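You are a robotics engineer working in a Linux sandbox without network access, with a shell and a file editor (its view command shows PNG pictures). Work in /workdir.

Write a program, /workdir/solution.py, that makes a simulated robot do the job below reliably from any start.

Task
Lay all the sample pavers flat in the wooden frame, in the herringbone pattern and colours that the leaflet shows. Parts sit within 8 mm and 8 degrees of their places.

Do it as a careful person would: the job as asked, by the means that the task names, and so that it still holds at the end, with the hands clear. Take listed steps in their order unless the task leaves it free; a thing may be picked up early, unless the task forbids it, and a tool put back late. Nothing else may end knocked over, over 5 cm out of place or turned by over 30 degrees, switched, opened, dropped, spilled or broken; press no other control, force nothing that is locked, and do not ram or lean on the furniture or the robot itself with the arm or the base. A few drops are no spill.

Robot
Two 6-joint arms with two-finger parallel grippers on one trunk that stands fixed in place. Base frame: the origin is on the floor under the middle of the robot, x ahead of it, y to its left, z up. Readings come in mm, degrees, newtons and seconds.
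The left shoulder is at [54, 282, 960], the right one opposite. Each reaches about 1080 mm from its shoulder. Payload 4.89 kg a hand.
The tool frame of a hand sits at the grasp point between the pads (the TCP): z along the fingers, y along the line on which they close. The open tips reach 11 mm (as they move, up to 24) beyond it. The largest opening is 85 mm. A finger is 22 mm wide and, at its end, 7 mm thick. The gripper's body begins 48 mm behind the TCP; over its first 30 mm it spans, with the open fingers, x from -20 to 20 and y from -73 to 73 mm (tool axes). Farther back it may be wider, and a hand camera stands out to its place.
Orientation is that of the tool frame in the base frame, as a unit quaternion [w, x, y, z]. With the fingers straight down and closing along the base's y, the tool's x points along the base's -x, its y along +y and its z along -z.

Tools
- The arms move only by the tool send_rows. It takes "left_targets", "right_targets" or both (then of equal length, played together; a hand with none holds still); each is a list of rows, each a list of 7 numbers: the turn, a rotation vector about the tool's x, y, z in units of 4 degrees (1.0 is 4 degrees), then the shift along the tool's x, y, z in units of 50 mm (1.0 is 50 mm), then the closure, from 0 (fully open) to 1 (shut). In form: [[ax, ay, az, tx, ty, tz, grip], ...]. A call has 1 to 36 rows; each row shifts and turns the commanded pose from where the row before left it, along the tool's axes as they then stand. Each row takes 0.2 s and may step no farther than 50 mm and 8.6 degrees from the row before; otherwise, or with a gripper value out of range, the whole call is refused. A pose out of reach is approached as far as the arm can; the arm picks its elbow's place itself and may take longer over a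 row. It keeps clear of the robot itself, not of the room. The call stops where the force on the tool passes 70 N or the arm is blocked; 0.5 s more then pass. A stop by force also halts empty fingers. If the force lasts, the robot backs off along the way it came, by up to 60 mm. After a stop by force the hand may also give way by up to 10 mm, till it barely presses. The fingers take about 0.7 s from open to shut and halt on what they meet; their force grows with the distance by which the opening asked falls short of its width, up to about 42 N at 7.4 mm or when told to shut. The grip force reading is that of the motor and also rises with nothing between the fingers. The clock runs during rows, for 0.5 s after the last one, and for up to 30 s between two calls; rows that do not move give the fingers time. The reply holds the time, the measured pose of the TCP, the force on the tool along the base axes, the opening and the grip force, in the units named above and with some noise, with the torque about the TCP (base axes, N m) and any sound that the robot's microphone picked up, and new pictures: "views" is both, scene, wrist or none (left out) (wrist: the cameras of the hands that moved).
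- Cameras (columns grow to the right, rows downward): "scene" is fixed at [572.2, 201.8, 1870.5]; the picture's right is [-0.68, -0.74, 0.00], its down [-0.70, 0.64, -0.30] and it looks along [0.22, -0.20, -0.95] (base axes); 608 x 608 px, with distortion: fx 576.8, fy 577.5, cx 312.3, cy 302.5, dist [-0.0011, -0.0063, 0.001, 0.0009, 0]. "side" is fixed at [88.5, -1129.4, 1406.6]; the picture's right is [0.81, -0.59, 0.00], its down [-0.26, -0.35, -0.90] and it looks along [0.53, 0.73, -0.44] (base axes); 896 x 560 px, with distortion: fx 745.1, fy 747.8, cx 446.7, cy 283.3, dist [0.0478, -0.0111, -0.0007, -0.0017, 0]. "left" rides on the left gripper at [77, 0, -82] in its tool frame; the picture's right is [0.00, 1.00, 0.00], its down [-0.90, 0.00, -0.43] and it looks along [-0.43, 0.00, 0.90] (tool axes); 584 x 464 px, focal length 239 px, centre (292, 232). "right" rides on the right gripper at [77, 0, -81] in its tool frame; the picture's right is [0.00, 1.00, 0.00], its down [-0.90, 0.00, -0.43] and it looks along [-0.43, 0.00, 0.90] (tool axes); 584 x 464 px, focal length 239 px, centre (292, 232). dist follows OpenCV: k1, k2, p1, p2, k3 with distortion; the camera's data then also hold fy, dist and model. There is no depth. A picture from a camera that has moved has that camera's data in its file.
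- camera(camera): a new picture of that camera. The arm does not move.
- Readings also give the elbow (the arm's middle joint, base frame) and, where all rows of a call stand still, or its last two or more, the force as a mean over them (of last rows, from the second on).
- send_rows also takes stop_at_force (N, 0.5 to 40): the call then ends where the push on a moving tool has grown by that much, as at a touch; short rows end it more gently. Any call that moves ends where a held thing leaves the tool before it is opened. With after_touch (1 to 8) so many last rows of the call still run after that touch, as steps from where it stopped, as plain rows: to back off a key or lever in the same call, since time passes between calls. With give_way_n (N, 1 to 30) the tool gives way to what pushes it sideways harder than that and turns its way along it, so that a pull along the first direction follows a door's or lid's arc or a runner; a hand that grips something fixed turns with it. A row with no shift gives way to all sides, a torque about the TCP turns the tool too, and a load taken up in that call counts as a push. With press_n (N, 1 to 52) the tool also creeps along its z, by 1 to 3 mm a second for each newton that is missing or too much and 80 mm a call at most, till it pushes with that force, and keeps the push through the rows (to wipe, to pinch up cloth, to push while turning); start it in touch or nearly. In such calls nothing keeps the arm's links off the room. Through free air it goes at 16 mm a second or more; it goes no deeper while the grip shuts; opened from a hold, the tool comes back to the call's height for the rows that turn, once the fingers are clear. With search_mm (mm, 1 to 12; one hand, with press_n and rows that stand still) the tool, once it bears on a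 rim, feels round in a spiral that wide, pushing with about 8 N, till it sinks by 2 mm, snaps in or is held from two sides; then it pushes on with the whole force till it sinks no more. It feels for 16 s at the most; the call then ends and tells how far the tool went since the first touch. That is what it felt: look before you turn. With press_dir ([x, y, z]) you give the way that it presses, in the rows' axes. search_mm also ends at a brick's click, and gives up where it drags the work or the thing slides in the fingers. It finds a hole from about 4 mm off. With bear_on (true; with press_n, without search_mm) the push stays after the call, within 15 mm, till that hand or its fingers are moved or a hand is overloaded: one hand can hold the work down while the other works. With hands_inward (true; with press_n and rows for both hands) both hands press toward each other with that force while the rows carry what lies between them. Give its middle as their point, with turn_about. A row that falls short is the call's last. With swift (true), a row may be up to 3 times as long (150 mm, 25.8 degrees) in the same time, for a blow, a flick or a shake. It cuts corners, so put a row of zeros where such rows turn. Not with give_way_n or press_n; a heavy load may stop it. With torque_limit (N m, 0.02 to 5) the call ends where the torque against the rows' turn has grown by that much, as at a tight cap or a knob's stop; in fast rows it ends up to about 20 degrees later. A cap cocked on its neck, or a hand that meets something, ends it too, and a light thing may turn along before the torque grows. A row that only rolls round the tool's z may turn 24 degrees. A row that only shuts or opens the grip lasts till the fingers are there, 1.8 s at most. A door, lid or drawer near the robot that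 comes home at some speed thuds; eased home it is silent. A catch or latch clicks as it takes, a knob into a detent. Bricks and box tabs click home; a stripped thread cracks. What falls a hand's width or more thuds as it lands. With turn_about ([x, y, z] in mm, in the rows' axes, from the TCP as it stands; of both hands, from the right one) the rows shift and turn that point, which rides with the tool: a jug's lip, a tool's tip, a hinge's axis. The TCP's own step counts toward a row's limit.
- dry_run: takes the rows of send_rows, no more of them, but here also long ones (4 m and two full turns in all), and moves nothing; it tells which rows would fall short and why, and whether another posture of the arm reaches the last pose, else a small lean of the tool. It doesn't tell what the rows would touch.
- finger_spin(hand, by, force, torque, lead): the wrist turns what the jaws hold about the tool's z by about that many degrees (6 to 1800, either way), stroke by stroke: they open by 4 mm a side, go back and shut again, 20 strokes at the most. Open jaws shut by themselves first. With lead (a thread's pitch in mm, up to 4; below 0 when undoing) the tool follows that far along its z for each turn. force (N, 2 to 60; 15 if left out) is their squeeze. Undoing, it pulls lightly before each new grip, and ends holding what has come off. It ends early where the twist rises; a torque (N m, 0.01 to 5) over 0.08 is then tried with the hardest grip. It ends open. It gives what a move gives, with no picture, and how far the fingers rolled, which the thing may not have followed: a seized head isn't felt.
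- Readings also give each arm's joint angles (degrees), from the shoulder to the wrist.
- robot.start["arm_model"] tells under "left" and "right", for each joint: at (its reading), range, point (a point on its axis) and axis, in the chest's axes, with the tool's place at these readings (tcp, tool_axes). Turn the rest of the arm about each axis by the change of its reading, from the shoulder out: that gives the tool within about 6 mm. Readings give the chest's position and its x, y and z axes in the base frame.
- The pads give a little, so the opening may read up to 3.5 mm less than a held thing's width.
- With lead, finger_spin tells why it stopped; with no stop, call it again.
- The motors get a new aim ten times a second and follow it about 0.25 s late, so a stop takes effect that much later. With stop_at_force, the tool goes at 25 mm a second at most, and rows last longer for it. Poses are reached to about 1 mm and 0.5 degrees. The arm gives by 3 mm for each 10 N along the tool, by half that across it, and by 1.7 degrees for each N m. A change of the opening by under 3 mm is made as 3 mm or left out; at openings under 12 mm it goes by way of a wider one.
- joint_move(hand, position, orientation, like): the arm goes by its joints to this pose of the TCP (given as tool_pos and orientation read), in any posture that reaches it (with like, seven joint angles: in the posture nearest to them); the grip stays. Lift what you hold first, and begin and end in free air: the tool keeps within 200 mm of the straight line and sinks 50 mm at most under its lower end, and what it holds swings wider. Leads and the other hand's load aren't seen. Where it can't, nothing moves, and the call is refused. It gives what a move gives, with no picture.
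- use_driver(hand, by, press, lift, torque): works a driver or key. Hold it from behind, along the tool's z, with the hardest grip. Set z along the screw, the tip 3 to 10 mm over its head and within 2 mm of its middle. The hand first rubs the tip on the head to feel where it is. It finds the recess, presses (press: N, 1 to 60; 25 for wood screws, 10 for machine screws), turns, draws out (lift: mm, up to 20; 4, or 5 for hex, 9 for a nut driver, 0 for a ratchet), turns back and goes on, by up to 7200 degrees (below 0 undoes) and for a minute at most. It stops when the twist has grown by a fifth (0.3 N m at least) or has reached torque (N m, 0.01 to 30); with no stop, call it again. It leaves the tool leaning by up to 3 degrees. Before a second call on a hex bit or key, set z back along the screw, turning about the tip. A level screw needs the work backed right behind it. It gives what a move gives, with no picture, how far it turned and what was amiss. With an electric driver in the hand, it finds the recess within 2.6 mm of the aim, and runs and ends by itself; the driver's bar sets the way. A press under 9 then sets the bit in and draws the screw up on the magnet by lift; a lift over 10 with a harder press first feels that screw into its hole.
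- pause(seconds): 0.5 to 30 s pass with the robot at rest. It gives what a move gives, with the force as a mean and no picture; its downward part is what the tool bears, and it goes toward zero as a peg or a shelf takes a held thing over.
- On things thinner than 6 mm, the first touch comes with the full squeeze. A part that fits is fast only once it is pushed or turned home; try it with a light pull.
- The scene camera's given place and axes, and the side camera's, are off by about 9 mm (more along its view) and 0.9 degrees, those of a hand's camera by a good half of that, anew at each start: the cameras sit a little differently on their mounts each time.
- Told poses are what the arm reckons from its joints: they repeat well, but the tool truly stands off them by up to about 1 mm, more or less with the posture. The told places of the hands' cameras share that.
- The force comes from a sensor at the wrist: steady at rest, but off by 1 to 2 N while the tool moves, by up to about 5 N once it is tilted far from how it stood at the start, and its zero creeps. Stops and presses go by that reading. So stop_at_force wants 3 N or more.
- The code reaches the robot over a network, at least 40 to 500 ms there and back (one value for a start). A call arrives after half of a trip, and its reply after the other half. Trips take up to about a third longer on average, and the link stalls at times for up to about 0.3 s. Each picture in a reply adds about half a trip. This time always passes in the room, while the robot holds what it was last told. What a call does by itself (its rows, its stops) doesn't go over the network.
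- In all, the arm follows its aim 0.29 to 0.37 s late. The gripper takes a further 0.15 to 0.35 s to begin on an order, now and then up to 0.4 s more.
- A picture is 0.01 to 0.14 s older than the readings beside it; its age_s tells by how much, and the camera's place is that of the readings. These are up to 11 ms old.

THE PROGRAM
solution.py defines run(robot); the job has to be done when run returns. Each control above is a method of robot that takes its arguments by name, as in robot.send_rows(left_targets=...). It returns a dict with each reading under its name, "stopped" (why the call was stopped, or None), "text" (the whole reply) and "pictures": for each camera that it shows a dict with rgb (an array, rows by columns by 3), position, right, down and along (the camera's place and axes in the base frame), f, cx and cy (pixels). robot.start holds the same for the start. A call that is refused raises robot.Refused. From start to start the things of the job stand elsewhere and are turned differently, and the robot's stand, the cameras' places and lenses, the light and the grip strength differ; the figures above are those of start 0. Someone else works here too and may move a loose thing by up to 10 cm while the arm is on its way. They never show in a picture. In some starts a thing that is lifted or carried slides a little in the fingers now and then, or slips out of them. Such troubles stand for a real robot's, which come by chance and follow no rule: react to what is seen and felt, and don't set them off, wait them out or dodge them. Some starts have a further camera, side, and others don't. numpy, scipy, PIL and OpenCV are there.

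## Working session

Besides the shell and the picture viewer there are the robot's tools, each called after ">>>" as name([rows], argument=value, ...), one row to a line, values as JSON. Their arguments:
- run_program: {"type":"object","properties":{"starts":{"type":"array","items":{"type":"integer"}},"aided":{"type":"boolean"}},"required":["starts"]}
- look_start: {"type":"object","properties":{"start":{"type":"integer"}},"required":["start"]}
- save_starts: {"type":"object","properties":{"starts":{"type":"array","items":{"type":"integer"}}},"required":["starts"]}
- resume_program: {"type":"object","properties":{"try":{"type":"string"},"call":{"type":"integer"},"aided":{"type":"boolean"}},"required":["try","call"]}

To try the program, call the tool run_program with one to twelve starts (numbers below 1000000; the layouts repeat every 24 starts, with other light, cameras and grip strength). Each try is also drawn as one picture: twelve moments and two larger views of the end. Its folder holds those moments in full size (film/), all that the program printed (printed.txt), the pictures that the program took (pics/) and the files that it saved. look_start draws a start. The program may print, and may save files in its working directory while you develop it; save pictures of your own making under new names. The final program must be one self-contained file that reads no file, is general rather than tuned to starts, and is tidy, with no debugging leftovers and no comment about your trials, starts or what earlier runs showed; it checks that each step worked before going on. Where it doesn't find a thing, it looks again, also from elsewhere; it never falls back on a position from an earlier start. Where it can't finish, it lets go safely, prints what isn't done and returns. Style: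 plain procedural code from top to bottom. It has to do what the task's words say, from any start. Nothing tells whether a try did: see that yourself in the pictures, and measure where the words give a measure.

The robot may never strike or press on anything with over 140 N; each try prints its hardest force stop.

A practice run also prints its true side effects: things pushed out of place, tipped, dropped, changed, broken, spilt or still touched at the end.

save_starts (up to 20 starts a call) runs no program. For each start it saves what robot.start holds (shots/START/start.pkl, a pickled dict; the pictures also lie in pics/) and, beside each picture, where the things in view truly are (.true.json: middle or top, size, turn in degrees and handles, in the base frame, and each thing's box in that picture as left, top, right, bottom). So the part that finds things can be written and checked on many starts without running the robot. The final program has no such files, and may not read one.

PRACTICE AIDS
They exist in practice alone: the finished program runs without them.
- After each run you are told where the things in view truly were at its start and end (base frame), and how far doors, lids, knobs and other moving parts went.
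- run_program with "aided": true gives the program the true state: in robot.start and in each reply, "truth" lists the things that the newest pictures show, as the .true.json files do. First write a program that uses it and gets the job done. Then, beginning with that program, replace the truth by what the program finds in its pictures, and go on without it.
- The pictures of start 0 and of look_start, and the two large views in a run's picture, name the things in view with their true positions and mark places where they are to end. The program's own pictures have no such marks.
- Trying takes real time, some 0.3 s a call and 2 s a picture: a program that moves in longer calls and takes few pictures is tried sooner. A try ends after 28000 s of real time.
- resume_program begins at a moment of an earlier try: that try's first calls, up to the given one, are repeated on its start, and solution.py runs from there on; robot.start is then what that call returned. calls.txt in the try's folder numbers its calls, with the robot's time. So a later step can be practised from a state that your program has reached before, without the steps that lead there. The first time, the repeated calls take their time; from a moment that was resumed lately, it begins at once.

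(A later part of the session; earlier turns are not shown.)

```bash
cd /workdir; sed -n 1,300p dev/p5_world.py
```

```text
# ---------------------------------------------------------------- what is where

def laid_pavers(job, but=None):
    return [make_paver(PATTERN[slot][0], job.frame @ pose) for slot, pose in job.laid.items() if slot != but]


def slot_paver(job, slot):
    """A paver as it should lie in a slot."""
    return make_paver(PATTERN[slot][0], job.frame @ slot_pose(slot))


def open_slots(job):
    return [slot for slot in range(len(PATTERN)) if slot not in job.laid]


def missing_colours(job):
    """A colour for each paver that the pattern still needs and that is not known to lie anywhere."""
    at_hand = job.loose + [arm.held for arm in job.arms if arm.held is not None]
    return list((Counter(PATTERN[slot][0] for slot in open_slots(job)) - Counter(paver.colour for paver in at_hand)).elements())


def leaflet_of(job):
    return [] if job.leaflet is None else leaflet_boxes(job.leaflet)


def low_things(job, but=None):
    """The frame with its bed, and all pavers that are not in a hand."""
    if job.frame is None:
        return []
    return rails_of(job.frame) + [bed_of(job.frame)] + laid_pavers(job) + [paver for paver in job.loose if paver is not but]


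def things(job, but=None):
    return low_things(job, but) + leaflet_of(job)


def add_loose(job, colour, pose, sure):
    job.loose.append(Record(**vars(make_paver(colour, pose)), sure=sure, grain=3.0))
    return job.loose[-1]


def forget(job, paver):
    job.loose = [other for other in job.loose if other is not paver]


def lies_flat_at(paver, height):
    return tilt_of(paver.pose) < 2 and abs(paver.pose[2, 3] - THICK / 2 - height) < 2


def clearance(points, boxes):
    """The least distance of points from boxes; the leaflet is given a wider berth."""
    low, high = points.min(0), points.max(0)
    least = 60.0
    for box in boxes:
        extent = np.abs(box.pose[:3, :3]) @ box.half + least + 10
        if (box.pose[:3, 3] + extent > low).all() and (box.pose[:3, 3] - extent < high).all():
            least = min(least, distance_to(box, points).min() - (10 if box.colour == "white" else 0))
    return least


def hand_clearance(job, pose, opening, boxes):
    points = apply(pose, hand_points(opening))
    return min(clearance(points, boxes), points[:, 2].min() - job.level)


def rim_points(paver):
    return apply(paver.pose, edge_samples(paver.half, (paver.half // 2.5).astype(int))[0])


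def waist_points(paver):
    """Points round a paver at half its height."""
    return apply(paver.pose, edge_samples(paver.half * [1, 1, 0], [*(paver.half[:2] // 2).astype(int), 0])[0])


def mismatch(first, second):
    """How far the corners of one box lie from those of another."""
    return np.linalg.norm(corners_of(first)[:, None] - corners_of(second), axis=2).min(1).max()


def overlap(first, second):
    return min(distance_to(first, second.pose[:3, 3]), distance_to(second, first.pose[:3, 3])) < 8


def table_margin(job, points):
    """How far points lie inside the table's outline."""
    return -(points[..., :2] @ job.outline.equations[:, :2].T + job.outline.equations[:, 2]).max(-1)


# ---------------------------------------------------------------- reading the views

def look(job, arm=None):
    """A new view from an arm's camera, or from the scene camera."""
    name = "scene" if arm is None else arm.name
    view = raw_view(job.robot.camera(camera=name)["pictures"][name])
    view.arm = arm
    if arm is not None:
        view.tool = view.told @ inverse(arm.mount)
        view.tool[:3, 3] = arm.pose[:3, 3]
        view.told = view.tool @ arm.mount
    view.pose = view.told @ twist(job.camera_error[name])
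    if name not in job.table_colour:
        job.table_colour[name] = table_colour(view, job.frame)
    label_view(view, job.table_colour[name])
    if arm is not None:
        for part in gripper_parts(arm.width):
            view.labels[outline_mask(view, apply(view.tool, part), 2 if arm.calibrated else 18)] = LABEL["hidden"]
    return view


def grain_at(view, place):
    """The size of a pixel at a place."""
    return np.linalg.norm(place - view.pose[:3, 3]) / view.focal[0]


def covered_by(view, boxes):
    mask = np.zeros(view.labels.shape, bool)
    for box in boxes:
        mask |= outline_mask(view, corners_of(box), 2)
    return mask


def table_outline(job, views):
    """The convex outline of what the views show of the table top."""
    corners = [corners_of(bed_of(job.frame))]
    for view in views:
        for patch in patches_of(reshaped(view.labels == LABEL["table"], cv2.MORPH_OPEN, 5), 2500):
            corners.append(back_project(view, cv2.convexHull(np.argwhere(patch)[:, ::-1].astype(np.int32))[:, 0], job.level))
    return ConvexHull(np.clip(np.vstack(corners)[:, :2], WORK_LOW, WORK_HIGH))


def beyond_table(job, view):
    """The pixels that do not look onto the table."""
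    pixels = np.moveaxis(np.indices(view.labels.shape)[::-1], 0, -1)
    return table_margin(job, back_project(view, pixels, job.level)) < 0


def pavers_in(job, view):
    """The pavers that a view shows lying flat on the table."""
    known = rails_of(job.frame) + [bed_of(job.frame)] + laid_pavers(job) + leaflet_of(job)
    unclear = covered_by(view, known) | (view.labels == LABEL["hidden"])
    found = []
    for colour, half in HALF_SIZE.items():
        blind = unclear | beyond_table(job, view) if colour == "grey" else unclear
        shows = view.labels == LABEL[colour]
        image = cv2.GaussianBlur(np.float32(np.where(blind, 0.5, shows)), (0, 0), 1.0)
        patches = patches_of(reshaped(shows & ~blind, cv2.MORPH_OPEN, 5), 100)
        while patches:
            patch = patches.pop()
            middle = back_project(view, middle_of(patch), job.level + THICK / 2)
            grain = grain_at(view, middle)
            if grain > 3.2 or patch.sum() * grain ** 2 < 1.6 * half[0] * half[1] or table_margin(job, middle) < -40:
                continue
            around = np.arange(-5, 6) * half[0] / 7
            poses = level_poses(middle + grid(around, around, [0]), np.arange(0, 90 if colour == "grey" else 180, 10))
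            pose = poses[match(view, image, half, poses, 5).argmax()]
            around = np.arange(-2, 3) * 1.5
            poses = level_poses(pose[:3, 3] + grid(around, around, [0]), yaw_of(pose) + around * 2)
            scores = match(view, image, half, poses, 3)
            if scores.max() < 0.45:
                continue
            found.append(Record(**vars(make_paver(colour, poses[scores.argmax()])), grain=grain, score=scores.max()))
            rest = patch & ~outline_mask(view, corners_of(found[-1]), 3)
            if rest.sum() < 0.8 * patch.sum():
                patches += patches_of(rest, 100)
    for paver in found:
        others = known + [other for other in found if other is not paver]
        result = fit_box([view], paver, paver.pose, others, [4, 4, 0, 0, 0, 6], (max(2.0, 3 / paver.grain), 2, 1.5))
        paver.pose, paver.sure = result.pose, paver.grain < 1.3 and paver.score > 0.75 and result.share > 0.65
        paver.share = result.share
    return found


def note_pavers(job, view, take_new=True):
    """Bring the list of loose pavers up to date with a view."""
    found = [paver for paver in pavers_in(job, view) if take_new or paver.sure]
    kept = []
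    for paver in job.loose:
        again = next((other for other in found if overlap(paver, other)), None)
        if again is not None:
            found = [other for other in found if other is not again]
            better = again.sure or not paver.sure and again.grain < paver.grain
            kept.append(again if better and lies_flat_at(paver, job.level) else paver)
        else:
            labels = labels_at(view, apply(paver.pose, grid(*np.linspace(-0.6, 0.6, 4) * paver.half[:, None])))
            if np.mean(labels == LABEL["table"]) < 0.5:
                kept.append(paver)
    job.loose = kept + found if take_new else kept


def note_frame(job, view, held=()):
    """Follow the frame in a view. If a rail is not where it was, the frame is to be found afresh, once for each paver."""
    others = laid_pavers(job) + job.loose + list(held)
    result = fit_frame([view], job.frame, others, [0.2, 0.2, 0.1, 0, 0, 0.03], (3, 1.5))
    rails, astray = rails_of(result.pose), False
    for rail in rails:
        seen = trace(view, rail, others + [bed_of(result.pose)] + [other for other in rails if other is not rail], 3)
        agreeing = seen.found & (np.abs(edge_errors(seen, rail.pose)) < 2)
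        astray |= len(agreeing) > 25 and agreeing.mean() < 0.3
    report('frame', result.share, result.count, untwist(inverse(job.frame) @ result.pose)[[0, 1, 2, 5]], astray)
    if astray and job.sought_at != len(job.laid):
        job.frame_known, job.sought_at = False, len(job.laid)
    elif result.share > 0.6:
        job.frame = result.pose


def note_laid(job, view, slot):
    """Measure how a laid paver lies; it counts as checked if the view shows it there, flat on the bed."""
    paver = make_paver(PATTERN[slot][0], job.frame @ job.laid[slot])
    others = rails_of(job.frame) + laid_pavers(job, but=slot) + job.loose
    top = paver.pose @ make_pose([0, 0, THICK / 2])
    spots = apply(top, grid(*np.linspace(-0.6, 0.6, 5) * paver.half[:2, None], [0]))
    if np.mean(labels_at(view, spots) == LABEL[paver.colour]) < 0.7:
        report('laid', slot, 'colour', np.mean(labels_at(view, spots) == LABEL[paver.colour]))
        return
    shade = np.median(pixel_values(view, view.channels, spots, 0), axis=1)
    likeness = np.exp(-np.sum((view.channels - shade) ** 2, axis=2) / (0.3 * np.linalg.norm(shade)) ** 2)
    likeness = np.float32(np.where(view.labels == LABEL["hidden"], 0.5, likeness))
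    around = np.arange(-7.0, 8)
    poses = level_poses(top[:3, 3] + grid(around, around, [0]), yaw_of(top) + around[1:-1] * 1.5)
    scores = match(view, likeness, paver.half * [1, 1, 0] - [1.5, 1.5, 0], poses, 1.5)
    matched = make_paver(paver.colour, shifted(poses[scores.argmax()], [0, 0, -THICK / 2]))
    results = [fit_box([view], paver, pose, others, [1, 1, 0, 0, 0, 1.5], (3, 2, 1.5)) for pose in (paver.pose, matched.pose)]
    best = max(results, key=lambda result: result.share)
    report('laid', slot, [round(float(r.share), 2) for r in results], best.count, untwist(inverse(slot_pose(slot)) @ inverse(job.frame) @ best.pose)[[0, 1, 5]],
           'moved', untwist(inverse(paver.pose) @ best.pose)[[0, 1, 5]])
    if best.share > 0.55:
        job.laid[slot] = inverse(job.frame) @ best.pose
    if best.share > 0.55 or scores.max() > 0.7 and mismatch(paver, matched) < 4:
        job.unchecked.discard(slot)


def note_held(arm, view):
    """Measure how the paver lies in the fingers, where it may have slid or swung a little."""
    before = view.tool @ arm.held.pose
    best = first = fit_box([view], arm.held, before, [], [2, 0.5, 0.5, 0, 0.2, 0.3], (4, 2, 1.5), creases=True)
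    if first.share < 0.85:
        tips = apply(inverse(arm.held.pose), [0, 0, tip_reach(arm.width) - GRIP_DEPTH / 2])
        for aside, depth, pitch in grid([-5, 0, 5], [-7.5, -5, -2.5, 0], [-8, 0, 8]):
            start = before @ twist([*tips, 0, pitch, 0]) @ make_pose([aside, 0, depth] - tips)
            other = fit_box([view], arm.held, start, [], [3, 0.5, 2, 0, 4, 0.3], (6, 3, 1.5), creases=True)
            if other.share * min(1, other.count / max(first.count, 1)) > max(best.share, first.share + 0.12, 0.8):
                best = other
    arm.held.sure = best.share > 0.4
    report('held' if best is first and arm.held.sure else 'SLID', first.share, best.share, best.count, untwist(inverse(before) @ best.pose)[[0, 1, 2, 4]])
    if arm.held.sure:
        arm.held.pose = inverse(view.tool) @ best.pose


# ---------------------------------------------------------------- getting about

def travel(job, arm, goal, opening=None, rest=0):
    """Go to a pose over all things and round the leaflet; a held paver is kept well in from the table's edge."""
    opening = arm.opening if opening is None else opening
    top = max([job.level + BED_HEIGHT + THICK] + [corners_of(paver)[:, 2].max() for paver in job.loose])
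    top += 40 * bool(missing_colours(job))
    if arm.held is None:
        points, gap, stride = hand_points(opening), 25.0, 48.0
    else:
        points, gap, stride = np.vstack([hand_points(40.0), rim_points(arm.held)]), 12.0 if arm.held.sure else 40.0, 30.0

    def over(pose):
        return within_reach(arm, shifted(pose, [0, 0, max(0.0, top + gap - apply(pose, points)[:, 2].min())]))

    if opening != arm.opening and over(arm.aim)[2, 3] > arm.aim[2, 3] + 25:
        move(job, arm, [over(arm.aim)])
    if opening != arm.opening and min(clearance(apply(pose, hand_points(WIDE)), leaflet_of(job)) for pose in (arm.aim, goal)) < 0:
        set_opening(job, arm, min(opening, arm.opening))
        travel(job, arm, goal)
        return move(job, arm, [], opening, rest=4)
    start, end = over(arm.aim), over(goal)
    nearest = PARKED_AHEAD if arm.held is None or np.linalg.norm((end - start)[:2, 3]) < 40 else job.frame[0, 3] - 60
    best = None
    for backs in sorted(itertools.product((0, 80, 200), repeat=2), key=sum):
        detour = [within_reach(arm, shifted(pose, [max(-back, nearest - pose[0, 3]), 0, 0])) for pose, back in zip((start, end), backs)]
        route = [start, *detour, end, goal]
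        route = [pose for pose, last in zip(route, [arm.aim] + route) if np.abs(pose - last).max() > 1e-6] or [goal]
        room = min(min(clearance(apply(pose, points), leaflet_of(job)), posture(arm, pose)[0] + 1)
                   for pose in path_through(arm, route, 20.0))
        if best is None or room > best[0]:
            best = room, route
        if room > 0:
            break
    if best[0] <= 0: report('TIGHT', best[0], start[:3, 3], end[:3, 3])
    stopped = move(job, arm, best[1], opening, stride, rest)
    if stopped and np.abs(untwist(inverse(goal) @ arm.pose)).max() < 10:
        stopped = move(job, arm, [goal], rest=rest)
    if stopped:
        raise Setback(stopped)


def park(job, arm):
    if not arm.parked:
        travel(job, arm, tool_pose([PARKED_AHEAD, 620 * arm.side, arm.base[2] + 40], 30 * arm.side))
        arm.parked = True


def bring(job, arm, goal, opening=None, rest=0):
    """Send the other arm aside, then travel."""
    for other in job.arms:
```

```bash
cd /workdir; sed -n 301,600p dev/p5_world.py
```

```text
        if other is not arm:
            park(job, other)
    arm.parked = False
    travel(job, arm, goal, opening, rest)


def look_from(job, arm, pose):
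    """A view from a pose, or from nearer the robot if the arm is too short or the leaflet in the way."""
    for _ in range(20):
        if clearance(apply(pose, hand_points(WIDE)), leaflet_of(job)) < 2:
            pose = shifted(pose, [-8, 0, 0])
    pose = within_reach(arm, pose)
    bring(job, arm, pose, WIDE if arm.held is None else None, rest=2)
    return look(job, arm)


def views_of(job, place, distance, rolls):
    """Views of a place by the handiest arm, one for each roll of its hand that is possible."""
    arm = min(job.arms, key=lambda arm: (arm.held is None, np.linalg.norm(place - arm.base) + 100 * arm.parked))
    for roll in rolls:
        for lean in range(0, 60, 10):
            pose = aimed_pose(arm, place, roll, lean) @ make_pose([0, 0, -distance])
            if reachable(arm, pose) and hand_clearance(job, pose, WIDE, things(job)) > 15:
                yield look_from(job, arm, pose)
                break


def overviews(job):
    """Views of the whole work area: from the scene camera with the arms aside, then from the hands."""
    if all(arm.held is None for arm in job.arms):
        for arm in job.arms:
            park(job, arm)
        yield look(job)
    for x, y in ((780, -50), (750, -350), (980, -400), (750, -600), (780, 100), (750, 350), (980, 400), (750, 600)):
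        yield from views_of(job, np.array([x, y, job.level]), 220, [0])


# ---------------------------------------------------------------- the survey

def seek_frame(job):
    """Find the frame afresh, first from above the place where it was seen last."""
    for view in itertools.chain(views_of(job, job.frame[:3, 3], 190, [0]), overviews(job)):
        if view.arm is not None:
            if view.arm.held is not None:
                view.labels[outline_mask(view, apply(view.tool, corners_of(view.arm.held)), 3)] = LABEL["hidden"]
            frame = find_frame(view, job.level)
            if frame is not None:
                report('seek frame', untwist(inverse(job.frame) @ frame))
                job.frame, job.frame_known = frame, True
                return
    raise Stuck("the frame is not found")


def adjust(frame, views, first, guess):
    """Fit to views of the frame the error of the camera's mount (six values) and a shift and turn (four more).

    These move the frame for the first arm, and the readings for the second. Returns the agreeing share and the values."""
    def settle(values):
        for view in views:
            view.pose = shifted(view.told, np.zeros(3) if first else values[6:9]) @ twist(values[:6])
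        return shifted(frame, values[6:9]) @ make_pose([0, 0, 0], values[9]) if first else frame

    def residuals(trial):
        pose = settle(trial)
        return np.concatenate([edge_errors(seen, pose @ mount) for seen, mount in traces])

    values = guess
    for reach in (20, 14, 8, 5, 3, 2, 1.5):
        moved = settle(values)
        rails = rails_of(moved)
        traces = [(trace(view, rail, [bed_of(moved)] + [other for other in rails if other is not rail], reach),
                   inverse(moved) @ rail.pose) for view in views for rail in rails]
        traces = [(seen, mount) for seen, mount in traces if len(seen.points)]
        if len(traces) < 8:
            return 0.0, values
        values = solve(residuals, [5, 5, 5, 0.6, 0.6, 0.6] + ([10, 10, 10, 2] if first else [2, 2, 2, 0]), 0.2 * reach, values, 3)
    return np.mean(np.concatenate([seen.found for seen, _ in traces]) & (np.abs(residuals(values)) < 0.8)), values


def calibrate(job, arm):
    """Find how a hand's camera truly sits, from views of the frame all round.

    The first arm also fixes where the frame is; the second one's readings get an offset to agree with that."""
    first = arm is job.arms[0]
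    views = []
    for aside, ahead, height, yaw, lean in ((40, -10, 190, 0, (0, 0)), (110, -20, 90, 90, (0, 0)),
                                            (60, -70, 130, -170, (0, 0)), (60, -20, 110, -90, (0, 0)),
                                            (60, 30, 120, 0, (0, -25)), (120, -40, 110, 0, (-20, 0))):
        place = job.frame[:3, 3] + [ahead, aside * arm.side, height]
        poses = (tool_pose(place - [back, 0, 0], yaw * arm.side, (lean[0] * arm.side, lean[1])) for back in range(0, 200, 10))
        pose = next((pose for pose in poses if reachable(arm, pose) and hand_clearance(job, pose, WIDE, things(job)) > 15), None)
        if pose is not None:
            views.append(look_from(job, arm, pose))
    if len(views) < 4:
        raise Stuck("the frame is out of reach")
    guesses = [np.array([*slip, 0, 0, 0, *views[0].told[:3, :3] @ slip * first, 0]) for slip in grid([-8, 0, 8], [-8, 0, 8], [0.0])]
    results = [adjust(job.frame, views, first, guess) for guess in guesses]
    share, values = max(results, key=lambda result: result[0])
    report('calibrated', arm.name, values, [result[0] for result in results])
    if share < 0.66:
        raise Setback("the views of the frame do not agree")
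    job.camera_error[arm.name], arm.calibrated, shift = values[:6], True, values[6:9]
    if first:
        job.frame = shifted(job.frame, shift) @ make_pose([0, 0, 0], values[9])
        job.level = job.frame[2, 3] - BED_HEIGHT
    else:
        arm.offset, arm.pose, arm.aim = arm.offset + shift, shifted(arm.pose, shift), shifted(arm.aim, shift)


def survey(job):
    """Find the frame, the leaflet, the table and the pavers, and bring all cameras into agreement."""
    views = []
    for view in overviews(job):
        views.append(view)
        job.leaflet = find_leaflet(view, job.level) if job.leaflet is None else job.leaflet
        job.frame = find_frame(view, job.level) if job.frame is None else job.frame
        if job.leaflet is not None and job.frame is not None:
            break
    if job.frame is None:
        raise Stuck("the frame is not found")
    seek_frame(job)
    for arm in job.arms:
        calibrate(job, arm)
    scene = views[0]
    rough = find_frame(scene, job.level)
    if rough is not None:
        seen = fit_frame([scene], rough, [], [10, 10, 10, 1, 1, 2], (4, 3, 2)).pose
        scene.pose = job.frame @ inverse(seen) @ scene.pose
        job.camera_error["scene"] = untwist(inverse(scene.told) @ scene.pose)
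        leaflet = find_leaflet(scene, job.level)
        job.leaflet = job.leaflet if leaflet is None else leaflet
    job.outline = table_outline(job, views)
    note_pavers(job, scene)
    report('survey', job.frame[:3, 3], yaw_of(job.frame), job.camera_error['scene'], len(job.loose))


# ---------------------------------------------------------------- looking for a paver that is not where it was

def evidence_of(job, view, colour):
    """For each pixel: 1 where a colour shows that no known thing explains, 0 where it does not show, else 0.5."""
    expected = expected_labels(view, low_things(job), job.level)
    shows = view.labels == LABEL[colour]
    explained = reshaped(expected == LABEL[colour], cv2.MORPH_DILATE, 5) | covered_by(view, leaflet_of(job))
    if colour == "grey":
        explained |= beyond_table(job, view)
    if colour == "beige":
        sand = expected == LABEL["sand"]
        shows &= ~reshaped(sand, cv2.MORPH_DILATE, 5)
        shows = reshaped(shows | beige_on_sand(view, sand), cv2.MORPH_CLOSE, 5)
    return np.float32(np.where(view.labels == LABEL["hidden"], 0.5, shows * np.where(explained, 0.5, 1.0)))


def unexplained_spots(job, view, colour):
    """The places where a view may show a paver that is on no list, the likeliest first."""
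    spots = []
    for patch in patches_of(reshaped(evidence_of(job, view, colour) == 1, cv2.MORPH_OPEN, 5), 60):
        spot = back_project(view, middle_of(patch), job.level + THICK)
        grain = grain_at(view, spot)
        if grain < 3.2 and patch.sum() * grain ** 2 > 250 and table_margin(job, spot) > -20:
            spots.append((patch.sum() * grain ** 2, spot))
    report('spots', colour, [(int(area), spot[:2].round()) for area, spot in spots])
    return [spot for _, spot in sorted(spots, key=lambda entry: -entry[0])]


def height_map(job, spot):
    """A function that gives, near a spot, the height of the known things under points."""
    span = np.arange(-150.0, 151, 2)
    cells = grid(span, span, [0]) + [*spot[:2], 0]
    heights = np.full(len(cells), job.level)
    for box in low_things(job):
        under = distance_to(box, cells + [0, 0, box.pose[2, 3]]) < -2
        heights[under] = np.maximum(heights[under], box.pose[2, 3] + box.half[2])

    def height_under(points):
        i, j = np.clip(np.rint((points[..., :2] - cells[0, :2]) / 2), 0, len(span) - 1).astype(int).T
        return heights[i * len(span) + j].T

    return height_under


def pose_in(job, views, colour, spot):
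    """The pose of an unlisted paver that lies in any way near a spot, or None if the views show none."""
    half = HALF_SIZE[colour]
    images = [evidence_of(job, view, colour) for view in views]
    height_under = height_map(job, spot)
    rim = edge_samples(half, (half // 4).astype(int))[0]

    @functools.lru_cache
    def blurred(size):
        return [cv2.GaussianBlur(image, (0, 0), 0.5 + size / 2) for image in images]

    def rate(poses, size):
        points = rim @ poses[:, :3, :3].transpose(0, 2, 1) + poses[:, None, :3, 3]
        afloat = np.abs((points[..., 2] - height_under(points)).min(1))
        matches = [match(view, image, half, poses, 2 + size / 4) for view, image in zip(views, blurred(size))]
        return np.mean(matches, axis=0) - 0.02 * np.maximum(afloat - 2, 0) / size

    lying = [twist([0, 0, rise, *turn]) for rise, turn in ((-8, (0, 0, 0)), (18, (0, 0, 0)), (5, (0, 25, 0)), (5, (90, 0, 0)))]
    starts = [make_pose(spot, yaw) @ way for yaw in range(0, 360, 30) for way in lying] + [twist([*spot + [0, 0, 20], 0, 90, 0])]
    distinct = []
    for pose in climb(np.array(starts), rate):
        paver = make_paver(colour, pose)
        if all(mismatch(paver, other) > 4 for other in distinct):
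            distinct.append(paver)
    others = low_things(job)
    results = [fit_box(views, paver, paver.pose, others, [2, 2, 2, 4, 4, 4], (6, 4, 3, 2, 1.5), creases=True)
               for paver in distinct[:16]]
    for result in results:
        result.score = rate(result.pose[None], 1.0)[0]
    best = max(results, key=lambda result: result.score + 2 * result.share)
    report('pose', colour, len(views), best.score, best.share, best.count, best.pose[:3, 3], yaw_of(best.pose), tilt_of(best.pose))
    if best.share < 0.5 or best.score + best.share < 0.85:
        return None
    for height in (job.level, job.level + BED_HEIGHT):
        slant, rise = tilt_of(best.pose), abs(best.pose[2, 3] - THICK / 2 - height)
        if slant < 20 and rise < 7:
            level = make_pose([*best.pose[:2, 3], height + THICK / 2], yaw_of(best.pose))
            flat = fit_box(views, paver, level, others, [2, 2, 0, 0, 0, 3], (4, 3, 2, 1.5), creases=True)
            report('flat', flat.share, rate(flat.pose[None], 1.0)[0])
            if slant < 5 and rise < 3 or flat.share > best.share - 0.08:
                return flat.pose
    return best.pose


def locate(job, colour, spot):
    """Look at a spot from several sides and list the paver that lies there. Returns whether it is a new one."""
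    turn = 35 * (len(job.failures) % 3 - 1)
    views = list(views_of(job, spot, 100, [turn - 110, turn, turn + 110]))
    for view in views:
        note_pavers(job, view, take_new=False)
    pose = pose_in(job, views, colour, spot) if views else None
    if pose is None:
        return False
    paver = make_paver(colour, pose)
    listed = len(job.loose) + len(job.laid)
    job.loose = [other for other in job.loose if other.colour != colour or not overlap(paver, other)]
    for slot, other in zip(list(job.laid), laid_pavers(job)):
        if other.colour == colour and overlap(paver, other):
            take_back(job, slot)
    add_loose(job, colour, pose, sure=True)
    return len(job.loose) + len(job.laid) > listed


def take_back(job, slot):
    """Count a slot as open again. Returns the pose that its paver had."""
    job.unchecked.discard(slot)
    return job.frame @ job.laid.pop(slot)


def search_views(job, colour, place):
    if place is not None:
        yield from views_of(job, place, 150, [0, 120])
    if colour in missing_colours(job):
        yield from overviews(job)


def seek_paver(job, colour, place):
    """Look for a paver that is on no list: round a place if one is given, and all over if one is missing."""
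    tried = []
    for view in search_views(job, colour, place):
        note_pavers(job, view, take_new=False)
        for spot in unexplained_spots(job, view, colour)[:3]:
            if sum(np.linalg.norm(spot - other) < 30 for other in tried) < 2:
                tried.append(spot)
                if locate(job, colour, spot):
                    return
    report('NOTFOUND', colour, place)
    job.unfound += colour in missing_colours(job)
```

```bash
cd /workdir; sed -n 1,300p dev/p6_act.py
```

```text
# ---------------------------------------------------------------- planning

OFF_CENTRE = 15.0       # a long paver is held this far from its middle if that frees the fingers of its neighbours
TOPPLE = 45.0           # a paver that stood on its side is set down at this slant, so that it falls flat


def grip_mount(half, aside=0.0, pitch=0.0, depth=GRIP_DEPTH):
    """A held paver's pose in the tool's axes."""
    return inverse(twist([-aside, 0, half[2] - depth, 0, pitch, 0]) @ tool_pose([0, 0, tip_reach(2 * half[1])], 0))


def held_flat(paver):
    """Whether the fingers have a paver by its sides rather than by its faces."""
    return paver.half[2] == THICK / 2


def ready_opening(paver):
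    return 2 * paver.half[1] + 12


def failures_near(job, place):
    return sum(np.linalg.norm((pose[:3, 3] - place)[:2]) < 45 for pose in job.failures)


def grip_for(job, arm, paver, mount, boxes, spare, room):
    """How an arm best takes a paver by its upper edge, with length to spare and room round the hand; or None."""
    options = []
    for turn in turns_of(paver):
        pose = paver.pose @ turn @ inverse(mount)
        above = pose @ make_pose([0, 0, -GRIP_DEPTH - 8])
        if reachable(arm, pose, spare) and reachable(arm, above, 2):
            free = hand_clearance(job, pose, ready_opening(paver), boxes)
            if free >= room:
                tried = sum(np.abs(untwist(inverse(pose) @ failed)).max() < 10 for failed in job.failures)
                options.append(Record(arm=arm, pose=pose, above=above, held=make_box(mount, paver.half, paver.colour), shift=None,
                                      cost=abs(posture(arm, pose)[2]) / 20 - min(free, 8) + 15 * (free < 2) + 40 * tried))
    return min(options, key=lambda option: option.cost, default=None)


def any_grip(job, paver, way):
    """How to take a paver however it lies, if possible in the way that it is to be laid; or None."""
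    boxes = things(job, but=paver)
    options = []
    for seat in restated(paver):
        if seat.pose[2, 2] < 0.5 or seat.half[1] > 25 or not (held_flat(seat) or seat.half[1] == THICK / 2):
            continue
        asides = (0, OFF_CENTRE, -OFF_CENTRE, 26, -26, 33, -33) if seat.half[0] > 30 else (0, 10, -10)
        depths = (GRIP_DEPTH, 8.0, 5.0) if held_flat(seat) else (8.0, 5.0)
        for arm, aside, pitch, depth in itertools.product(job.arms, asides, (0, 15, -15, 30, -30), depths):
            grip = grip_for(job, arm, seat, grip_mount(seat.half, aside, pitch, depth), boxes, 6.0, 0.5)
            if grip is not None and tilt_of(grip.pose) < 60:
                direct = held_flat(seat) and pitch == 0 and aside == way.aside and arm.name in way.arms
                grip.cost += tilt_of(grip.pose) / 5 + abs(pitch) / 3 + abs(aside) / 5 + 60 / depth \
                    + 20 * (not held_flat(seat)) - 8 * direct
                options.append(grip)
    return min(options, key=lambda option: option.cost, default=None)


def fall_height(job, pose, boxes):
    """How far over a pose the hand has to stay because the fingers meet something."""
    return next((height for height in range(60) if
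                 min(hand_clearance(job, shifted(pose, [0, 0, height]), opening, boxes) for opening in (40.0, RELEASE)) >= 0.2), 60)


def setting_poses(job, arm, target, held):
    """The tool poses with which an arm can set a held paver down at a target."""
    poses = [target @ turn @ inverse(held.pose) for turn in turns_of(held)]
    return [pose for pose in poses if reachable(arm, pose) and reachable(arm, shifted(pose, [0, 0, 40]), 2)
            and hand_clearance(job, pose, READY, leaflet_of(job)) > 0]


def laying_pose(job, arm, slot, held, boxes):
    """The best tool pose for laying a held paver in a slot, and the height from which the paver then has to fall."""
    options = [Record(pose=pose, fall=fall_height(job, pose, boxes)) for pose in setting_poses(job, arm, job.frame @ slot_pose(slot), held)]
    return min(options, key=lambda option: (option.fall // 4, abs(posture(arm, option.pose)[2])), default=Record(pose=None, fall=np.inf))


def way_to_lay(job, slot):
    """How far from its middle a paver for a slot is best held, the arms that can lay it so, and how far it falls."""
    colour = PATTERN[slot][0]
    boxes = rails_of(job.frame) + [slot_paver(job, number) for number in {*range(slot), *job.laid} - {slot}]
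    ways = []
    for aside in (0.0,) if colour == "grey" else (0.0, OFF_CENTRE):
        held = make_paver(colour, grip_mount(HALF_SIZE[colour], aside))
        falls = {arm.name: laying_pose(job, arm, slot, held, boxes).fall for arm in job.arms}
        least = min(falls.values())
        ways.append(Record(aside=aside, mount=held.pose, arms=[name for name, fall in falls.items() if fall < least + 3], fall=least))
    return min(ways, key=lambda way: way.fall + way.aside / 5)


def pressing_plan(job, paver, shift, boxes):
    """How shut fingertips, as little leaned as will do, can press on a paver and slide it by a shift; or None."""
    corners = corners_of(paver)
    top = np.array([*corners[corners[:, 2] > corners[:, 2].max() - 8, :2].mean(0), corners[:, 2].max()])
    for arm in sorted(job.arms, key=lambda arm: np.linalg.norm(top - arm.base) + 100 * arm.parked):
        for lean, roll in itertools.product(range(0, 50, 5), (0, 40, -40, 155, -155, 90, -90, 130, -130)):
            pose = aimed_pose(arm, top, roll, lean)
            pads = apply(pose, grid([-11, 11], [-7.5, 7.5], [tip_reach(SHUT)]))
            pose = shifted(pose, top - pads[pads[:, 2] < pads[:, 2].min() + 0.5].mean(0))
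            if all(reachable(arm, trial, 8) and hand_clearance(job, shifted(trial, [0, 0, 6]), SHUT, boxes) > 3
                   for trial in (shifted(pose, part * shift) for part in np.linspace(0, 1, 5))):
                return Record(arm=arm, pose=pose, shift=shift)
    return None


def sliding_plan(job, paver, way, spare, room):
    """The shortest straight slide after which a paver can be gripped, best by an arm that can lay it; or None."""
    boxes = things(job, but=paver)
    waist = waist_points(paver)
    berth = min(clearance(waist, boxes) - 0.5, 6.0)
    options = []
    for angle in np.radians(np.arange(0, 360, 10)):
        for length in range(10, 330, 10):
            shift = length * np.array([np.cos(angle), np.sin(angle), 0])
            moved = make_paver(paver.colour, shifted(paver.pose, shift))
            if clearance(waist + shift, boxes) < berth or table_margin(job, waist + shift).min() < 5 \
                    or any(length > cost + 60 for cost, _ in options):
                break
            able = {arm.name for arm in job.arms if grip_for(job, arm, moved, way.mount, boxes, spare, room)}
            if able:
                options.append((length + (0 if able & set(way.arms) else 200), shift))
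            if able & set(way.arms):
                break
    plans = (pressing_plan(job, paver, shift, boxes) for _, shift in sorted(options, key=lambda option: option[0])[:8])
    return next(filter(None, plans), None)


def loosening_plan(job, paver):
    """How to slide a wedged paver a little way toward where there is most room; or None."""
    boxes = things(job, but=paver)
    rim = rim_points(paver) + [0, 0, 4]
    angles = np.radians(np.arange(0, 360, 30))
    shifts = 25 * np.stack([np.cos(angles), np.sin(angles), 0 * angles], 1)

    def hindrance(shift):
        beside = np.min([distance_to(box, rim + shift) for box in boxes if box.colour != "sand"], axis=0)
        return np.maximum(5 - beside, 0).mean() + 0.1 * max(0, 60 - table_margin(job, rim + shift).min())

    shifts = np.roll(sorted(shifts, key=hindrance), -failures_near(job, paver.pose[:3, 3]), axis=0)
    return next(filter(None, (pressing_plan(job, paver, shift, boxes) for shift in shifts)), None)


def table_grips(job, paver, way):
    """The grips that the arms have on a paver on the table; they need more leeway where a grip has failed before."""
    failures = failures_near(job, paver.pose[:3, 3]) // 2
    grips = (grip_for(job, arm, paver, way.mount, things(job, but=paver), 6.0 + 12 * failures, 2.5 + 4 * failures) for arm in job.arms)
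    return list(filter(None, grips))


def plan_for(job, paver, way):
    """How to take a paver from the table, or else how to slide it to where it can be taken; or None."""
    grips = table_grips(job, paver, way)
    if grips:
        return min(grips, key=lambda grip: (grip.arm.name not in way.arms, grip.arm.parked))
    failures = failures_near(job, paver.pose[:3, 3]) // 2
    return sliding_plan(job, paver, way, 18.0 + 12 * failures, 7.0 + 4 * failures)


def pavers_for(job, slot):
    """The loose pavers of a slot's colour, first those that leave the fewest to be passed from arm to arm."""
    colour = PATTERN[slot][0]
    pavers = [paver for paver in job.loose if paver.colour == colour]
    slots = [number for number in open_slots(job) if PATTERN[number][0] == colour]
    costs = np.zeros((len(pavers), len(slots)))
    for i, paver in enumerate(pavers):
        able = {grip.arm.name for grip in table_grips(job, paver, job.ways[slot])}
        nearest = min(job.arms, key=lambda arm: np.linalg.norm(paver.pose[:3, 3] - arm.base))
        costs[i] = [0.0 if (able or {nearest.name}) & set(job.ways[number].arms) else 3.0 for number in slots]
        costs[i, 0] += 0.3 * (not able) + np.linalg.norm(paver.pose[:3, 3] - job.frame[:3, 3]) / 5000 \
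            + 2 * failures_near(job, paver.pose[:3, 3])

    def total(i):
        rest = np.delete(np.delete(costs, i, 0), 0, 1)
        return costs[i, 0] + rest[linear_sum_assignment(rest)].sum()

    return [pavers[i] for i in sorted(range(len(pavers)), key=total)]


def free_place(job, arm, way):
    """A tool pose that sets the held paver on a free part of the table, where it can be taken in a given way; or None."""
    boxes, takers = things(job), [taker for taker in job.arms if taker.name in way.arms]
    spots = grid(np.arange(WORK_LOW[0], WORK_HIGH[0], 12.0), np.arange(WORK_LOW[1], WORK_HIGH[1], 12.0), [job.level + THICK / 2])
    free = np.min([distance_to(box, spots) for box in boxes] + [table_margin(job, spots)], axis=0)
    spots = spots[(free > 36) & (np.linalg.norm((spots - arm.base)[:, :2], axis=1) < 910)]
    spots = spots[[failures_near(job, spot) == 0 for spot in spots]]
    spots = spots[np.argsort(np.linalg.norm(spots - arm.pose[:3, 3], axis=1) - 5 * np.minimum(table_margin(job, spots), 130))]
    for room, wanted in ((25.0, takers), (16.0, takers), (16.0, [arm])):
        near = np.any([np.linalg.norm((spots - taker.base)[:, :2], axis=1) < 910 for taker in wanted], axis=0)
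        for spot, yaw in itertools.product(spots[near], (90, 0, 45, 135)):
            paver = make_paver(arm.held.colour, make_pose(spot, yaw))
            waist = waist_points(paver)
            if min(table_margin(job, waist).min() - 10, clearance(waist, boxes)) < room \
                    or not any(grip_for(job, taker, paver, way.mount, boxes, 14.0, 6.0) for taker in wanted):
                continue
            targets = [paver.pose @ twist([0, 0, 0, slant, 0, 0]) for slant in ((0,) if held_flat(arm.held) else (TOPPLE, -TOPPLE))]
            targets = [shifted(target, [0, 0, job.level - apply(target, CORNERS * arm.held.half)[:, 2].min()]) for target in targets]
            poses = [pose for target in targets for pose in setting_poses(job, arm, target, arm.held)
                     if hand_clearance(job, pose, ready_opening(arm.held), boxes) > 4]
            if poses:
                return min(poses, key=lambda pose: abs(posture(arm, pose)[2]))
    return None


def roomiest_pose(job, slot):
    """The pose near a slot's own that keeps farthest from the rails and from the pavers as they lie."""
    paver = slot_paver(job, slot)
    waist = waist_points(make_paver(paver.colour, np.eye(4)))
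    near = [box for box in rails_of(job.frame) + laid_pavers(job) if distance_to(box, apply(paver.pose, waist)).min() < 8]

    def strains(trial):
        points = apply(paver.pose @ make_pose([*trial[:2], 0], trial[2]), waist)
        return [max(1.5 - distance_to(box, points).min(), 0) for box in near] + list(trial * [0.5, 0.5, 0.8])

    x, y, yaw = least_squares(strains, np.zeros(3)).x
    return paver.pose @ make_pose([x, y, 0], yaw)


def lies_well(job, slot, paver):
    """Whether a paver lies near enough to its slot and leaves the open slots free.

    The demand grows where the next paver did not go in, and shrinks where the paver has been set right before."""
    others = [number for number in open_slots(job) if number != slot]
    waist = waist_points(paver)
    intrusion = max([-distance_to(slot_paver(job, number), waist).min() + min(job.catches[number] // 2, 1) for number in others],
                    default=0.0)
    return mismatch(paver, slot_paver(job, slot)) < 6.5 and intrusion < 1.5 + job.corrections[slot] // 2


# ---------------------------------------------------------------- handling

def fail(job, arm, reason):
    """Note where a step failed, lift the hand and give the step up."""
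    job.failures.append(arm.pose)
    lift(job, arm, 30)
    raise Setback(reason)


def press(job, plan, force):
    """Press on a paver's top with shut fingers and slide it. Returns how far over the expected height it is."""
    arm = plan.arm
    bring(job, arm, shifted(plan.pose, [0, 0, 14]), SHUT, rest=2)
    if not feel_down(job, arm, shifted(plan.pose, [0, 0, -8]), force):
        fail(job, arm, "no paver was felt under the fingers")
    height = arm.pose[2, 3] - plan.pose[2, 3]
    if plan.shift.any():
        down = (arm.aim[:3, :3].T @ [0, 0, -1]).tolist()
        move(job, arm, [shifted(arm.aim, plan.shift)], stride=8.0, press_n=6, press_dir=down)
        arm.readings = 0
    report('press', height, plan.shift, arm.force)
    lift(job, arm, 25)
    return height


def slide(job, paver, plan):
    paver.sure, paver.grain = False, 3.0
    press(job, plan, 4.0)
    paver.pose = shifted(paver.pose, plan.shift)


def pick(job, paver, grip):
    """Take a paver by its upper edge, lift it and see how it is held."""
    arm, opening = grip.arm, ready_opening(grip.held)
    bring(job, arm, grip.above, opening, rest=1)
    forget(job, paver)
    for force in (5.0, 7.0):
        touched = feel_down(job, arm, grip.pose, force)
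        report('SHORT' if touched or np.linalg.norm((arm.pose - grip.pose)[:3, 3]) > 2.5 else 'at', touched, (arm.pose - grip.pose)[:3, 3], arm.force)
        if np.linalg.norm((arm.pose - grip.pose)[:3, 3]) < 2.5:
            break
        arm.aim = arm.pose
    else:
        mark_lost(job, paver.colour, paver.pose[:3, 3])
        fail(job, arm, "the fingers met something on the way to a paver")
    set_opening(job, arm, SHUT)
    if not holding(arm, grip.held):
        mark_lost(job, paver.colour, paver.pose[:3, 3])
        set_opening(job, arm, min(max(opening, arm.width + 8), WIDE))
        fail(job, arm, "the fingers missed a paver")
    arm.held = Record(**vars(grip.held), sure=True, catches=0)
    arm.held.pose = arm.held.pose.copy()
    arm.held.pose[[0, 2], 3] = apply(inverse(arm.pose), paver.pose[:3, 3])[[0, 2]]
    lift(job, arm, THICK + BED_HEIGHT + 12, rest=2)
    note_held(arm, look(job, arm))


def let_go(job, arm, opening):
    arm.held = None
    set_opening(job, arm, opening)


def put_aside(job, arm, way):
    """Set the held paver down on a free part of the table."""
    held, pose = arm.held, free_place(job, arm, way)
    if pose is None:
        raise Stuck("there is no free place on the table")
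    report('aside', held.colour, held.half, held.sure, pose[:3, 3], tilt_of(pose))
    bring(job, arm, shifted(pose, [0, 0, THICK + 16]))
    feel_down(job, arm, shifted(pose, [0, 0, -8]), 4.0)
    if held.sure and arm.pose[2, 3] > pose[2, 3] + 12:
```

```bash
cd /workdir; sed -n 301,600p dev/p6_act.py
```

```text
        held.catches += 1
        held.sure, job.unfound = held.catches < 3, 0
        fail(job, arm, "something lies where a paver was to be put aside")
    left = arm.pose @ held.pose
    if held.sure and held_flat(held):
        add_loose(job, held.colour, make_pose([*left[:2, 3], job.level + THICK / 2], yaw_of(left)), sure=False)
    else:
        mark_lost(job, held.colour, left[:3, 3])
    let_go(job, arm, ready_opening(held) + (0 if held_flat(held) else 16))
    move(job, arm, [arm.aim @ make_pose([0, 0, -30])])


def insert(job, arm, pose, fall):
    """Lower the held paver between its neighbours; where it catches, work it in with a small circling move.

    The pose is the hand's with the paver on the bed. Returns whether it has come down to within fall of that."""
    last = np.inf
    for force in (5.0, 7.0, 10.0, 13.0, 16.0):
        feel_down(job, arm, shifted(pose, [0, 0, fall - 3]), force, 1.5)
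        height = arm.pose[2, 3] - pose[2, 3]
        report('down' if height < fall + 2.5 else 'CATCH', height, fall, (arm.pose - pose)[:2, 3], arm.force, arm.width)
        if height < fall + 2.5:
            return True
        if height > last - 0.5:
            return False
        last = height
        corners = [(0, 1), (1, 1), (1, -1), (-1, -1), (-1, 1), (0, 1), (0, 0)]
        move(job, arm, [shifted(pose, [*job.frame[:2, :2] @ corner * 1.8, height - 0.3 * number])
                        for number, corner in enumerate(corners)], stride=1.3)
    return False


def pose_to_lay(job, arm, slot):
    """The tool pose with which the held paver can be laid in a slot as things stand, or None."""
    held, target = arm.held, slot_paver(job, slot)
    if held.colour != target.colour or not (held.sure and held_flat(held)) or tilt_of(held.pose) > 6 or held.catches > 1 \
            or job.unchecked or job.lost or any(distance_to(target, rim_points(paver)).min() < 0 for paver in job.loose):
        return None
    laying = laying_pose(job, arm, slot, held, things(job))
    allowed = max(job.ways[slot].fall + 3, GRIP_DEPTH + 2 if arm.name in job.ways[slot].arms else 0)
    return laying.pose if laying.fall <= allowed else None


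def lay(job, arm, slot, pose):
    """Lower the held paver into its slot, let it go and look how it lies."""
    held = arm.held
    bring(job, arm, shifted(pose, [0, 0, THICK + 8]), rest=2)
    view = look(job, arm)
    note_held(arm, view)
    note_frame(job, view, [make_paver(held.colour, view.tool @ held.pose)])
    pose = pose_to_lay(job, arm, slot)
    if pose is None or not job.frame_known:
        return
    turn = inverse(job.frame @ slot_pose(slot)) @ pose @ held.pose
    pose = roomiest_pose(job, slot) @ turn @ inverse(held.pose)
    move(job, arm, [shifted(pose, [0, 0, THICK + 3])], rest=1)
    fall = fall_height(job, pose, things(job))
    report('over', (arm.pose - pose)[:3, 3] - [0, 0, THICK + 3])
    if not insert(job, arm, pose, fall):
        held.catches += 1
        job.catches[slot] += 1
        if held.catches > 1:
            job.unfound = 0
            job.unchecked = {number for number, paver in zip(job.laid, laid_pavers(job))
                             if distance_to(paver, pose[:3, 3]) < 90}
        move(job, arm, [shifted(arm.aim, [0, 0, 10]), shifted(pose, [0, 0, THICK + 8])])
        raise Setback("a paver did not go into its place")
    if fall > 3:
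        lift(job, arm, 1.0)
    released = inverse(job.frame) @ arm.pose @ held.pose @ inverse(turn)
    report('release', slot, fall, untwist(inverse(slot_pose(slot)) @ released)[[0, 1, 2, 5]], arm.force)
    job.laid[slot] = make_pose([*released[:2, 3], THICK / 2], yaw_of(released))
    job.unchecked.add(slot)
    let_go(job, arm, RELEASE)
    lift(job, arm, 14)
    if fall > 3:
        tamp(job, slot)
    view = look_from(job, arm, shifted(pose, [0, 0, 45]))
    note_frame(job, view)
    note_laid(job, view, slot)


def tamp(job, slot):
    """Press down a paver that was let go above the bed, and feel that it is down."""
    paver = make_paver(PATTERN[slot][0], job.frame @ job.laid[slot])
    plan = pressing_plan(job, paver, np.zeros(3), things(job))
    if plan is not None and press(job, plan, 10.0) > 3:
        mark_lost(job, paver.colour, take_back(job, slot)[:3, 3])
        raise Setback("a paver stands proud of the others")


# ---------------------------------------------------------------- the steps of the job

def fetch(job, slot):
    """Look closely at a paver for a slot, then pick it up or slide it to where it can be picked up."""
    way = job.ways[slot]
    chosen, plan = next(((paver, plan) for paver in pavers_for(job, slot) for plan in [plan_for(job, paver, way)] if plan),
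                        (None, None))
    if plan is None:
        raise Stuck(f"no {PATTERN[slot][0]} paver can be found and reached")
    note_pavers(job, look_from(job, plan.arm, shifted(plan.pose, [0, 0, 55])))
    paver = next((paver for paver in job.loose if paver.colour == chosen.colour and overlap(paver, chosen)), None)
    if paver is None or not paver.sure:
        report('UNSURE', chosen.colour, chosen.pose[:3, 3], paver and (getattr(paver, 'score', 0), getattr(paver, 'share', 0), paver.grain))
        forget(job, paver)
        if chosen.colour in missing_colours(job):
            mark_lost(job, chosen.colour, chosen.pose[:3, 3])
        return
    plan = plan_for(job, paver, way)
    if plan is None:
        job.failures.append(paver.pose)
        raise Setback("a paver can be neither gripped nor slid")
    report('plan', slot, plan.arm.name, paver.colour, paver.pose[:3, 3], yaw_of(paver.pose), getattr(paver, 'score', 0), getattr(paver, 'share', 0), plan.shift)
    if plan.shift is None:
        pick(job, paver, plan)
    else:
        slide(job, paver, plan)


def way_for(job, colour):
    """The way in which the next paver of a colour is to be laid."""
    slots = [slot for slot in open_slots(job) + list(job.laid) if PATTERN[slot][0] == colour]
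    return job.ways[slots[0]]


def deliver(job, arm):
    """Lay the held paver in the next slot, or put it aside if that cannot be done."""
    slots = open_slots(job)
    pose = pose_to_lay(job, arm, slots[0]) if slots else None
    if pose is None:
        put_aside(job, arm, way_for(job, arm.held.colour))
    else:
        lay(job, arm, slots[0], pose)


def retrieve(job, paver):
    """Deal with a loose paver that lies in the frame, on something or on its side."""
    way, on_bed = way_for(job, paver.colour), lies_flat_at(paver, job.frame[2, 3])
    for slot in open_slots(job):
        if on_bed and slot <= max(job.laid, default=-1) + 1 and PATTERN[slot][0] == paver.colour \
                and mismatch(paver, slot_paver(job, slot)) < 14:
            forget(job, paver)
            job.laid[slot] = inverse(job.frame) @ paver.pose
            report('retrieve', paver.colour, 'in slot', slot)
            return
    grip = any_grip(job, paver, way)
    report('retrieve', paver.colour, grip and (grip.arm.name, grip.held.half, untwist(grip.held.pose)[[0, 2]], tilt_of(grip.held.pose), tilt_of(grip.pose)))
    if grip is not None:
        pick(job, paver, grip)
        return
    plan = sliding_plan(job, paver, way, 10.0, 2.2) if on_bed else None
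    if plan is None:
        plan = loosening_plan(job, paver)
        job.failures.append(paver.pose)
    if plan is None:
        raise Stuck(f"a {paver.colour} paver lies where it can be neither gripped nor slid")
    forget(job, paver)
    mark_lost(job, paver.colour, paver.pose[:3, 3] + plan.shift)
    slide(job, paver, plan)


def straighten(job, slot):
    """Slide a laid paver by its top to the middle of its slot; take it out if it is turned or sliding has not helped."""
    job.corrections[slot] += 1
    target = slot_paver(job, slot)
    paver = add_loose(job, target.colour, take_back(job, slot), sure=True)
    turned = abs(wrap(yaw_of(paver.pose) - yaw_of(target.pose), 90)) > 4
    grip = any_grip(job, paver, job.ways[slot]) if turned or job.corrections[slot] % 3 == 0 else None
    if grip is not None:
        pick(job, paver, grip)
        return
    forget(job, paver)
    shift = (target.pose - paver.pose)[:3, 3]
    plan = pressing_plan(job, paver, shift + unit(shift), things(job))
    job.laid[slot] = inverse(job.frame) @ shifted(paver.pose, shift * (plan is not None))
    job.unchecked.add(slot)
    if plan is not None:
        press(job, plan, 4.0)


def inspect(job):
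    """Look at the first laid paver that is unchecked, and with it at those round it."""
    slot = min(job.unchecked)
    place = (job.frame @ job.laid[slot])[:3, 3]
    for view in views_of(job, place, 85, [0, 90, -90]):
        note_frame(job, view)
        if not job.frame_known:
            return
        for number in sorted(job.unchecked):
            if np.linalg.norm((job.frame @ job.laid[number])[:3, 3] - place) < 70:
                note_laid(job, view, number)
        if slot not in job.unchecked:
            return
    report('NOTLAID', slot)
    mark_lost(job, PATTERN[slot][0], take_back(job, slot)[:3, 3])


def take_step(job):
    """Do the most pressing thing. Returns False once all pavers are laid and have been looked over."""
    carrier = next((arm for arm in job.arms if arm.held is not None), None)
    astray = [paver for paver in job.loose if not lies_flat_at(paver, job.level)]
    crooked = [slot for slot, paver in zip(job.laid, laid_pavers(job)) if not lies_well(job, slot, paver)]
    missing = missing_colours(job)
    job.unfound = min(job.unfound, len(missing))
    if job.ways is None:
        survey(job)
        job.ways = [way_to_lay(job, slot) for slot in range(len(PATTERN))]
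        report('ways', [(int(way.aside), ''.join(name[0] for name in way.arms), way.fall) for way in job.ways])
    elif not job.frame_known:
        report('FRAME')
        seek_frame(job)
        job.ways = [way_to_lay(job, slot) for slot in range(len(PATTERN))]
        job.unchecked = set(job.laid)
    elif carrier is not None:
        deliver(job, carrier)
    elif job.lost:
        lost = job.lost.pop()
        seek_paver(job, lost.colour, lost.place)
    elif len(missing) > job.unfound:
        seek_paver(job, missing[job.unfound], None)
    elif astray:
        retrieve(job, max(astray, key=lambda paver: paver.pose[2, 3]))
    elif job.unchecked:
        inspect(job)
    elif crooked:
        report('CROOKED', crooked[-1], untwist(inverse(slot_pose(crooked[-1])) @ job.laid[crooked[-1]])[[0, 1, 5]])
        straighten(job, crooked[-1])
    elif open_slots(job):
        job.looked_over = False
        slot = open_slots(job)[0]
        if all(paver.colour != PATTERN[slot][0] for paver in job.loose):
            seek_paver(job, PATTERN[slot][0], None)
            if all(paver.colour != PATTERN[slot][0] for paver in job.loose):
                raise Stuck(f"a {PATTERN[slot][0]} paver is not found")
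        else:
            fetch(job, slot)
    elif not job.looked_over:
        job.looked_over, job.unchecked = True, set(job.laid)
    else:
        return False
    return True


def new_job(robot):
    start = robot.start
    arms = [Record(name=name, side=side, base=np.add(start["chest position"], start["arm_model"][name]["point"][0]),
                   offset=np.zeros(3), opening=WIDE, readings=1, held=None, parked=False, calibrated=False)
            for name, side in (("right", -1), ("left", 1))]
    job = Record(robot=robot, arms=arms, table_colour={}, camera_error={name: np.zeros(6) for name in ("left", "right", "scene")},
                 level=WORK_HEIGHT, outline=None, leaflet=None, frame=None, frame_known=False, sought_at=None, ways=None,
                 loose=[], laid={}, unchecked=set(), looked_over=False, lost=[], unfound=0,
                 failures=[], catches=Counter(), corrections=Counter())
    take_readings(job, start)
    for arm in arms:
        arm.aim = arm.pose
        arm.mount = inverse(arm.pose) @ raw_view(start["pictures"][arm.name]).told
    return job


def work(job):
    setbacks = 0
    for _ in range(300):
        try:
            if not take_step(job):
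                return
        except (Setback, job.robot.Refused) as reason:
            print("Setback:", reason) if 0 else None
            report('setback', str(reason))
            setbacks += 1
            if setbacks == 40:
                break
    raise Stuck("too many steps went wrong")


def clear_hands(job):
    """Set down whatever is still held, and take both arms aside."""
    for arm in sorted(job.arms, key=lambda arm: arm.held is None):
        try:
            if arm.held is not None:
                feel_down(job, arm, shifted(arm.aim, [0, 0, job.level - arm.aim[2, 3]]))
                let_go(job, arm, ready_opening(arm.held))
            park(job, arm)
        except (Setback, job.robot.Refused) as reason:
            print(f"The {arm.name} arm is not parked:", reason)


def run(robot):
    job = new_job(robot)
    try:
        work(job)
        print("All pavers are laid.")
    except Stuck as reason:
        print(f"Not done: {reason}; {len(open_slots(job))} of {len(PATTERN)} pavers are not laid.")
    clear_hands(job)
```

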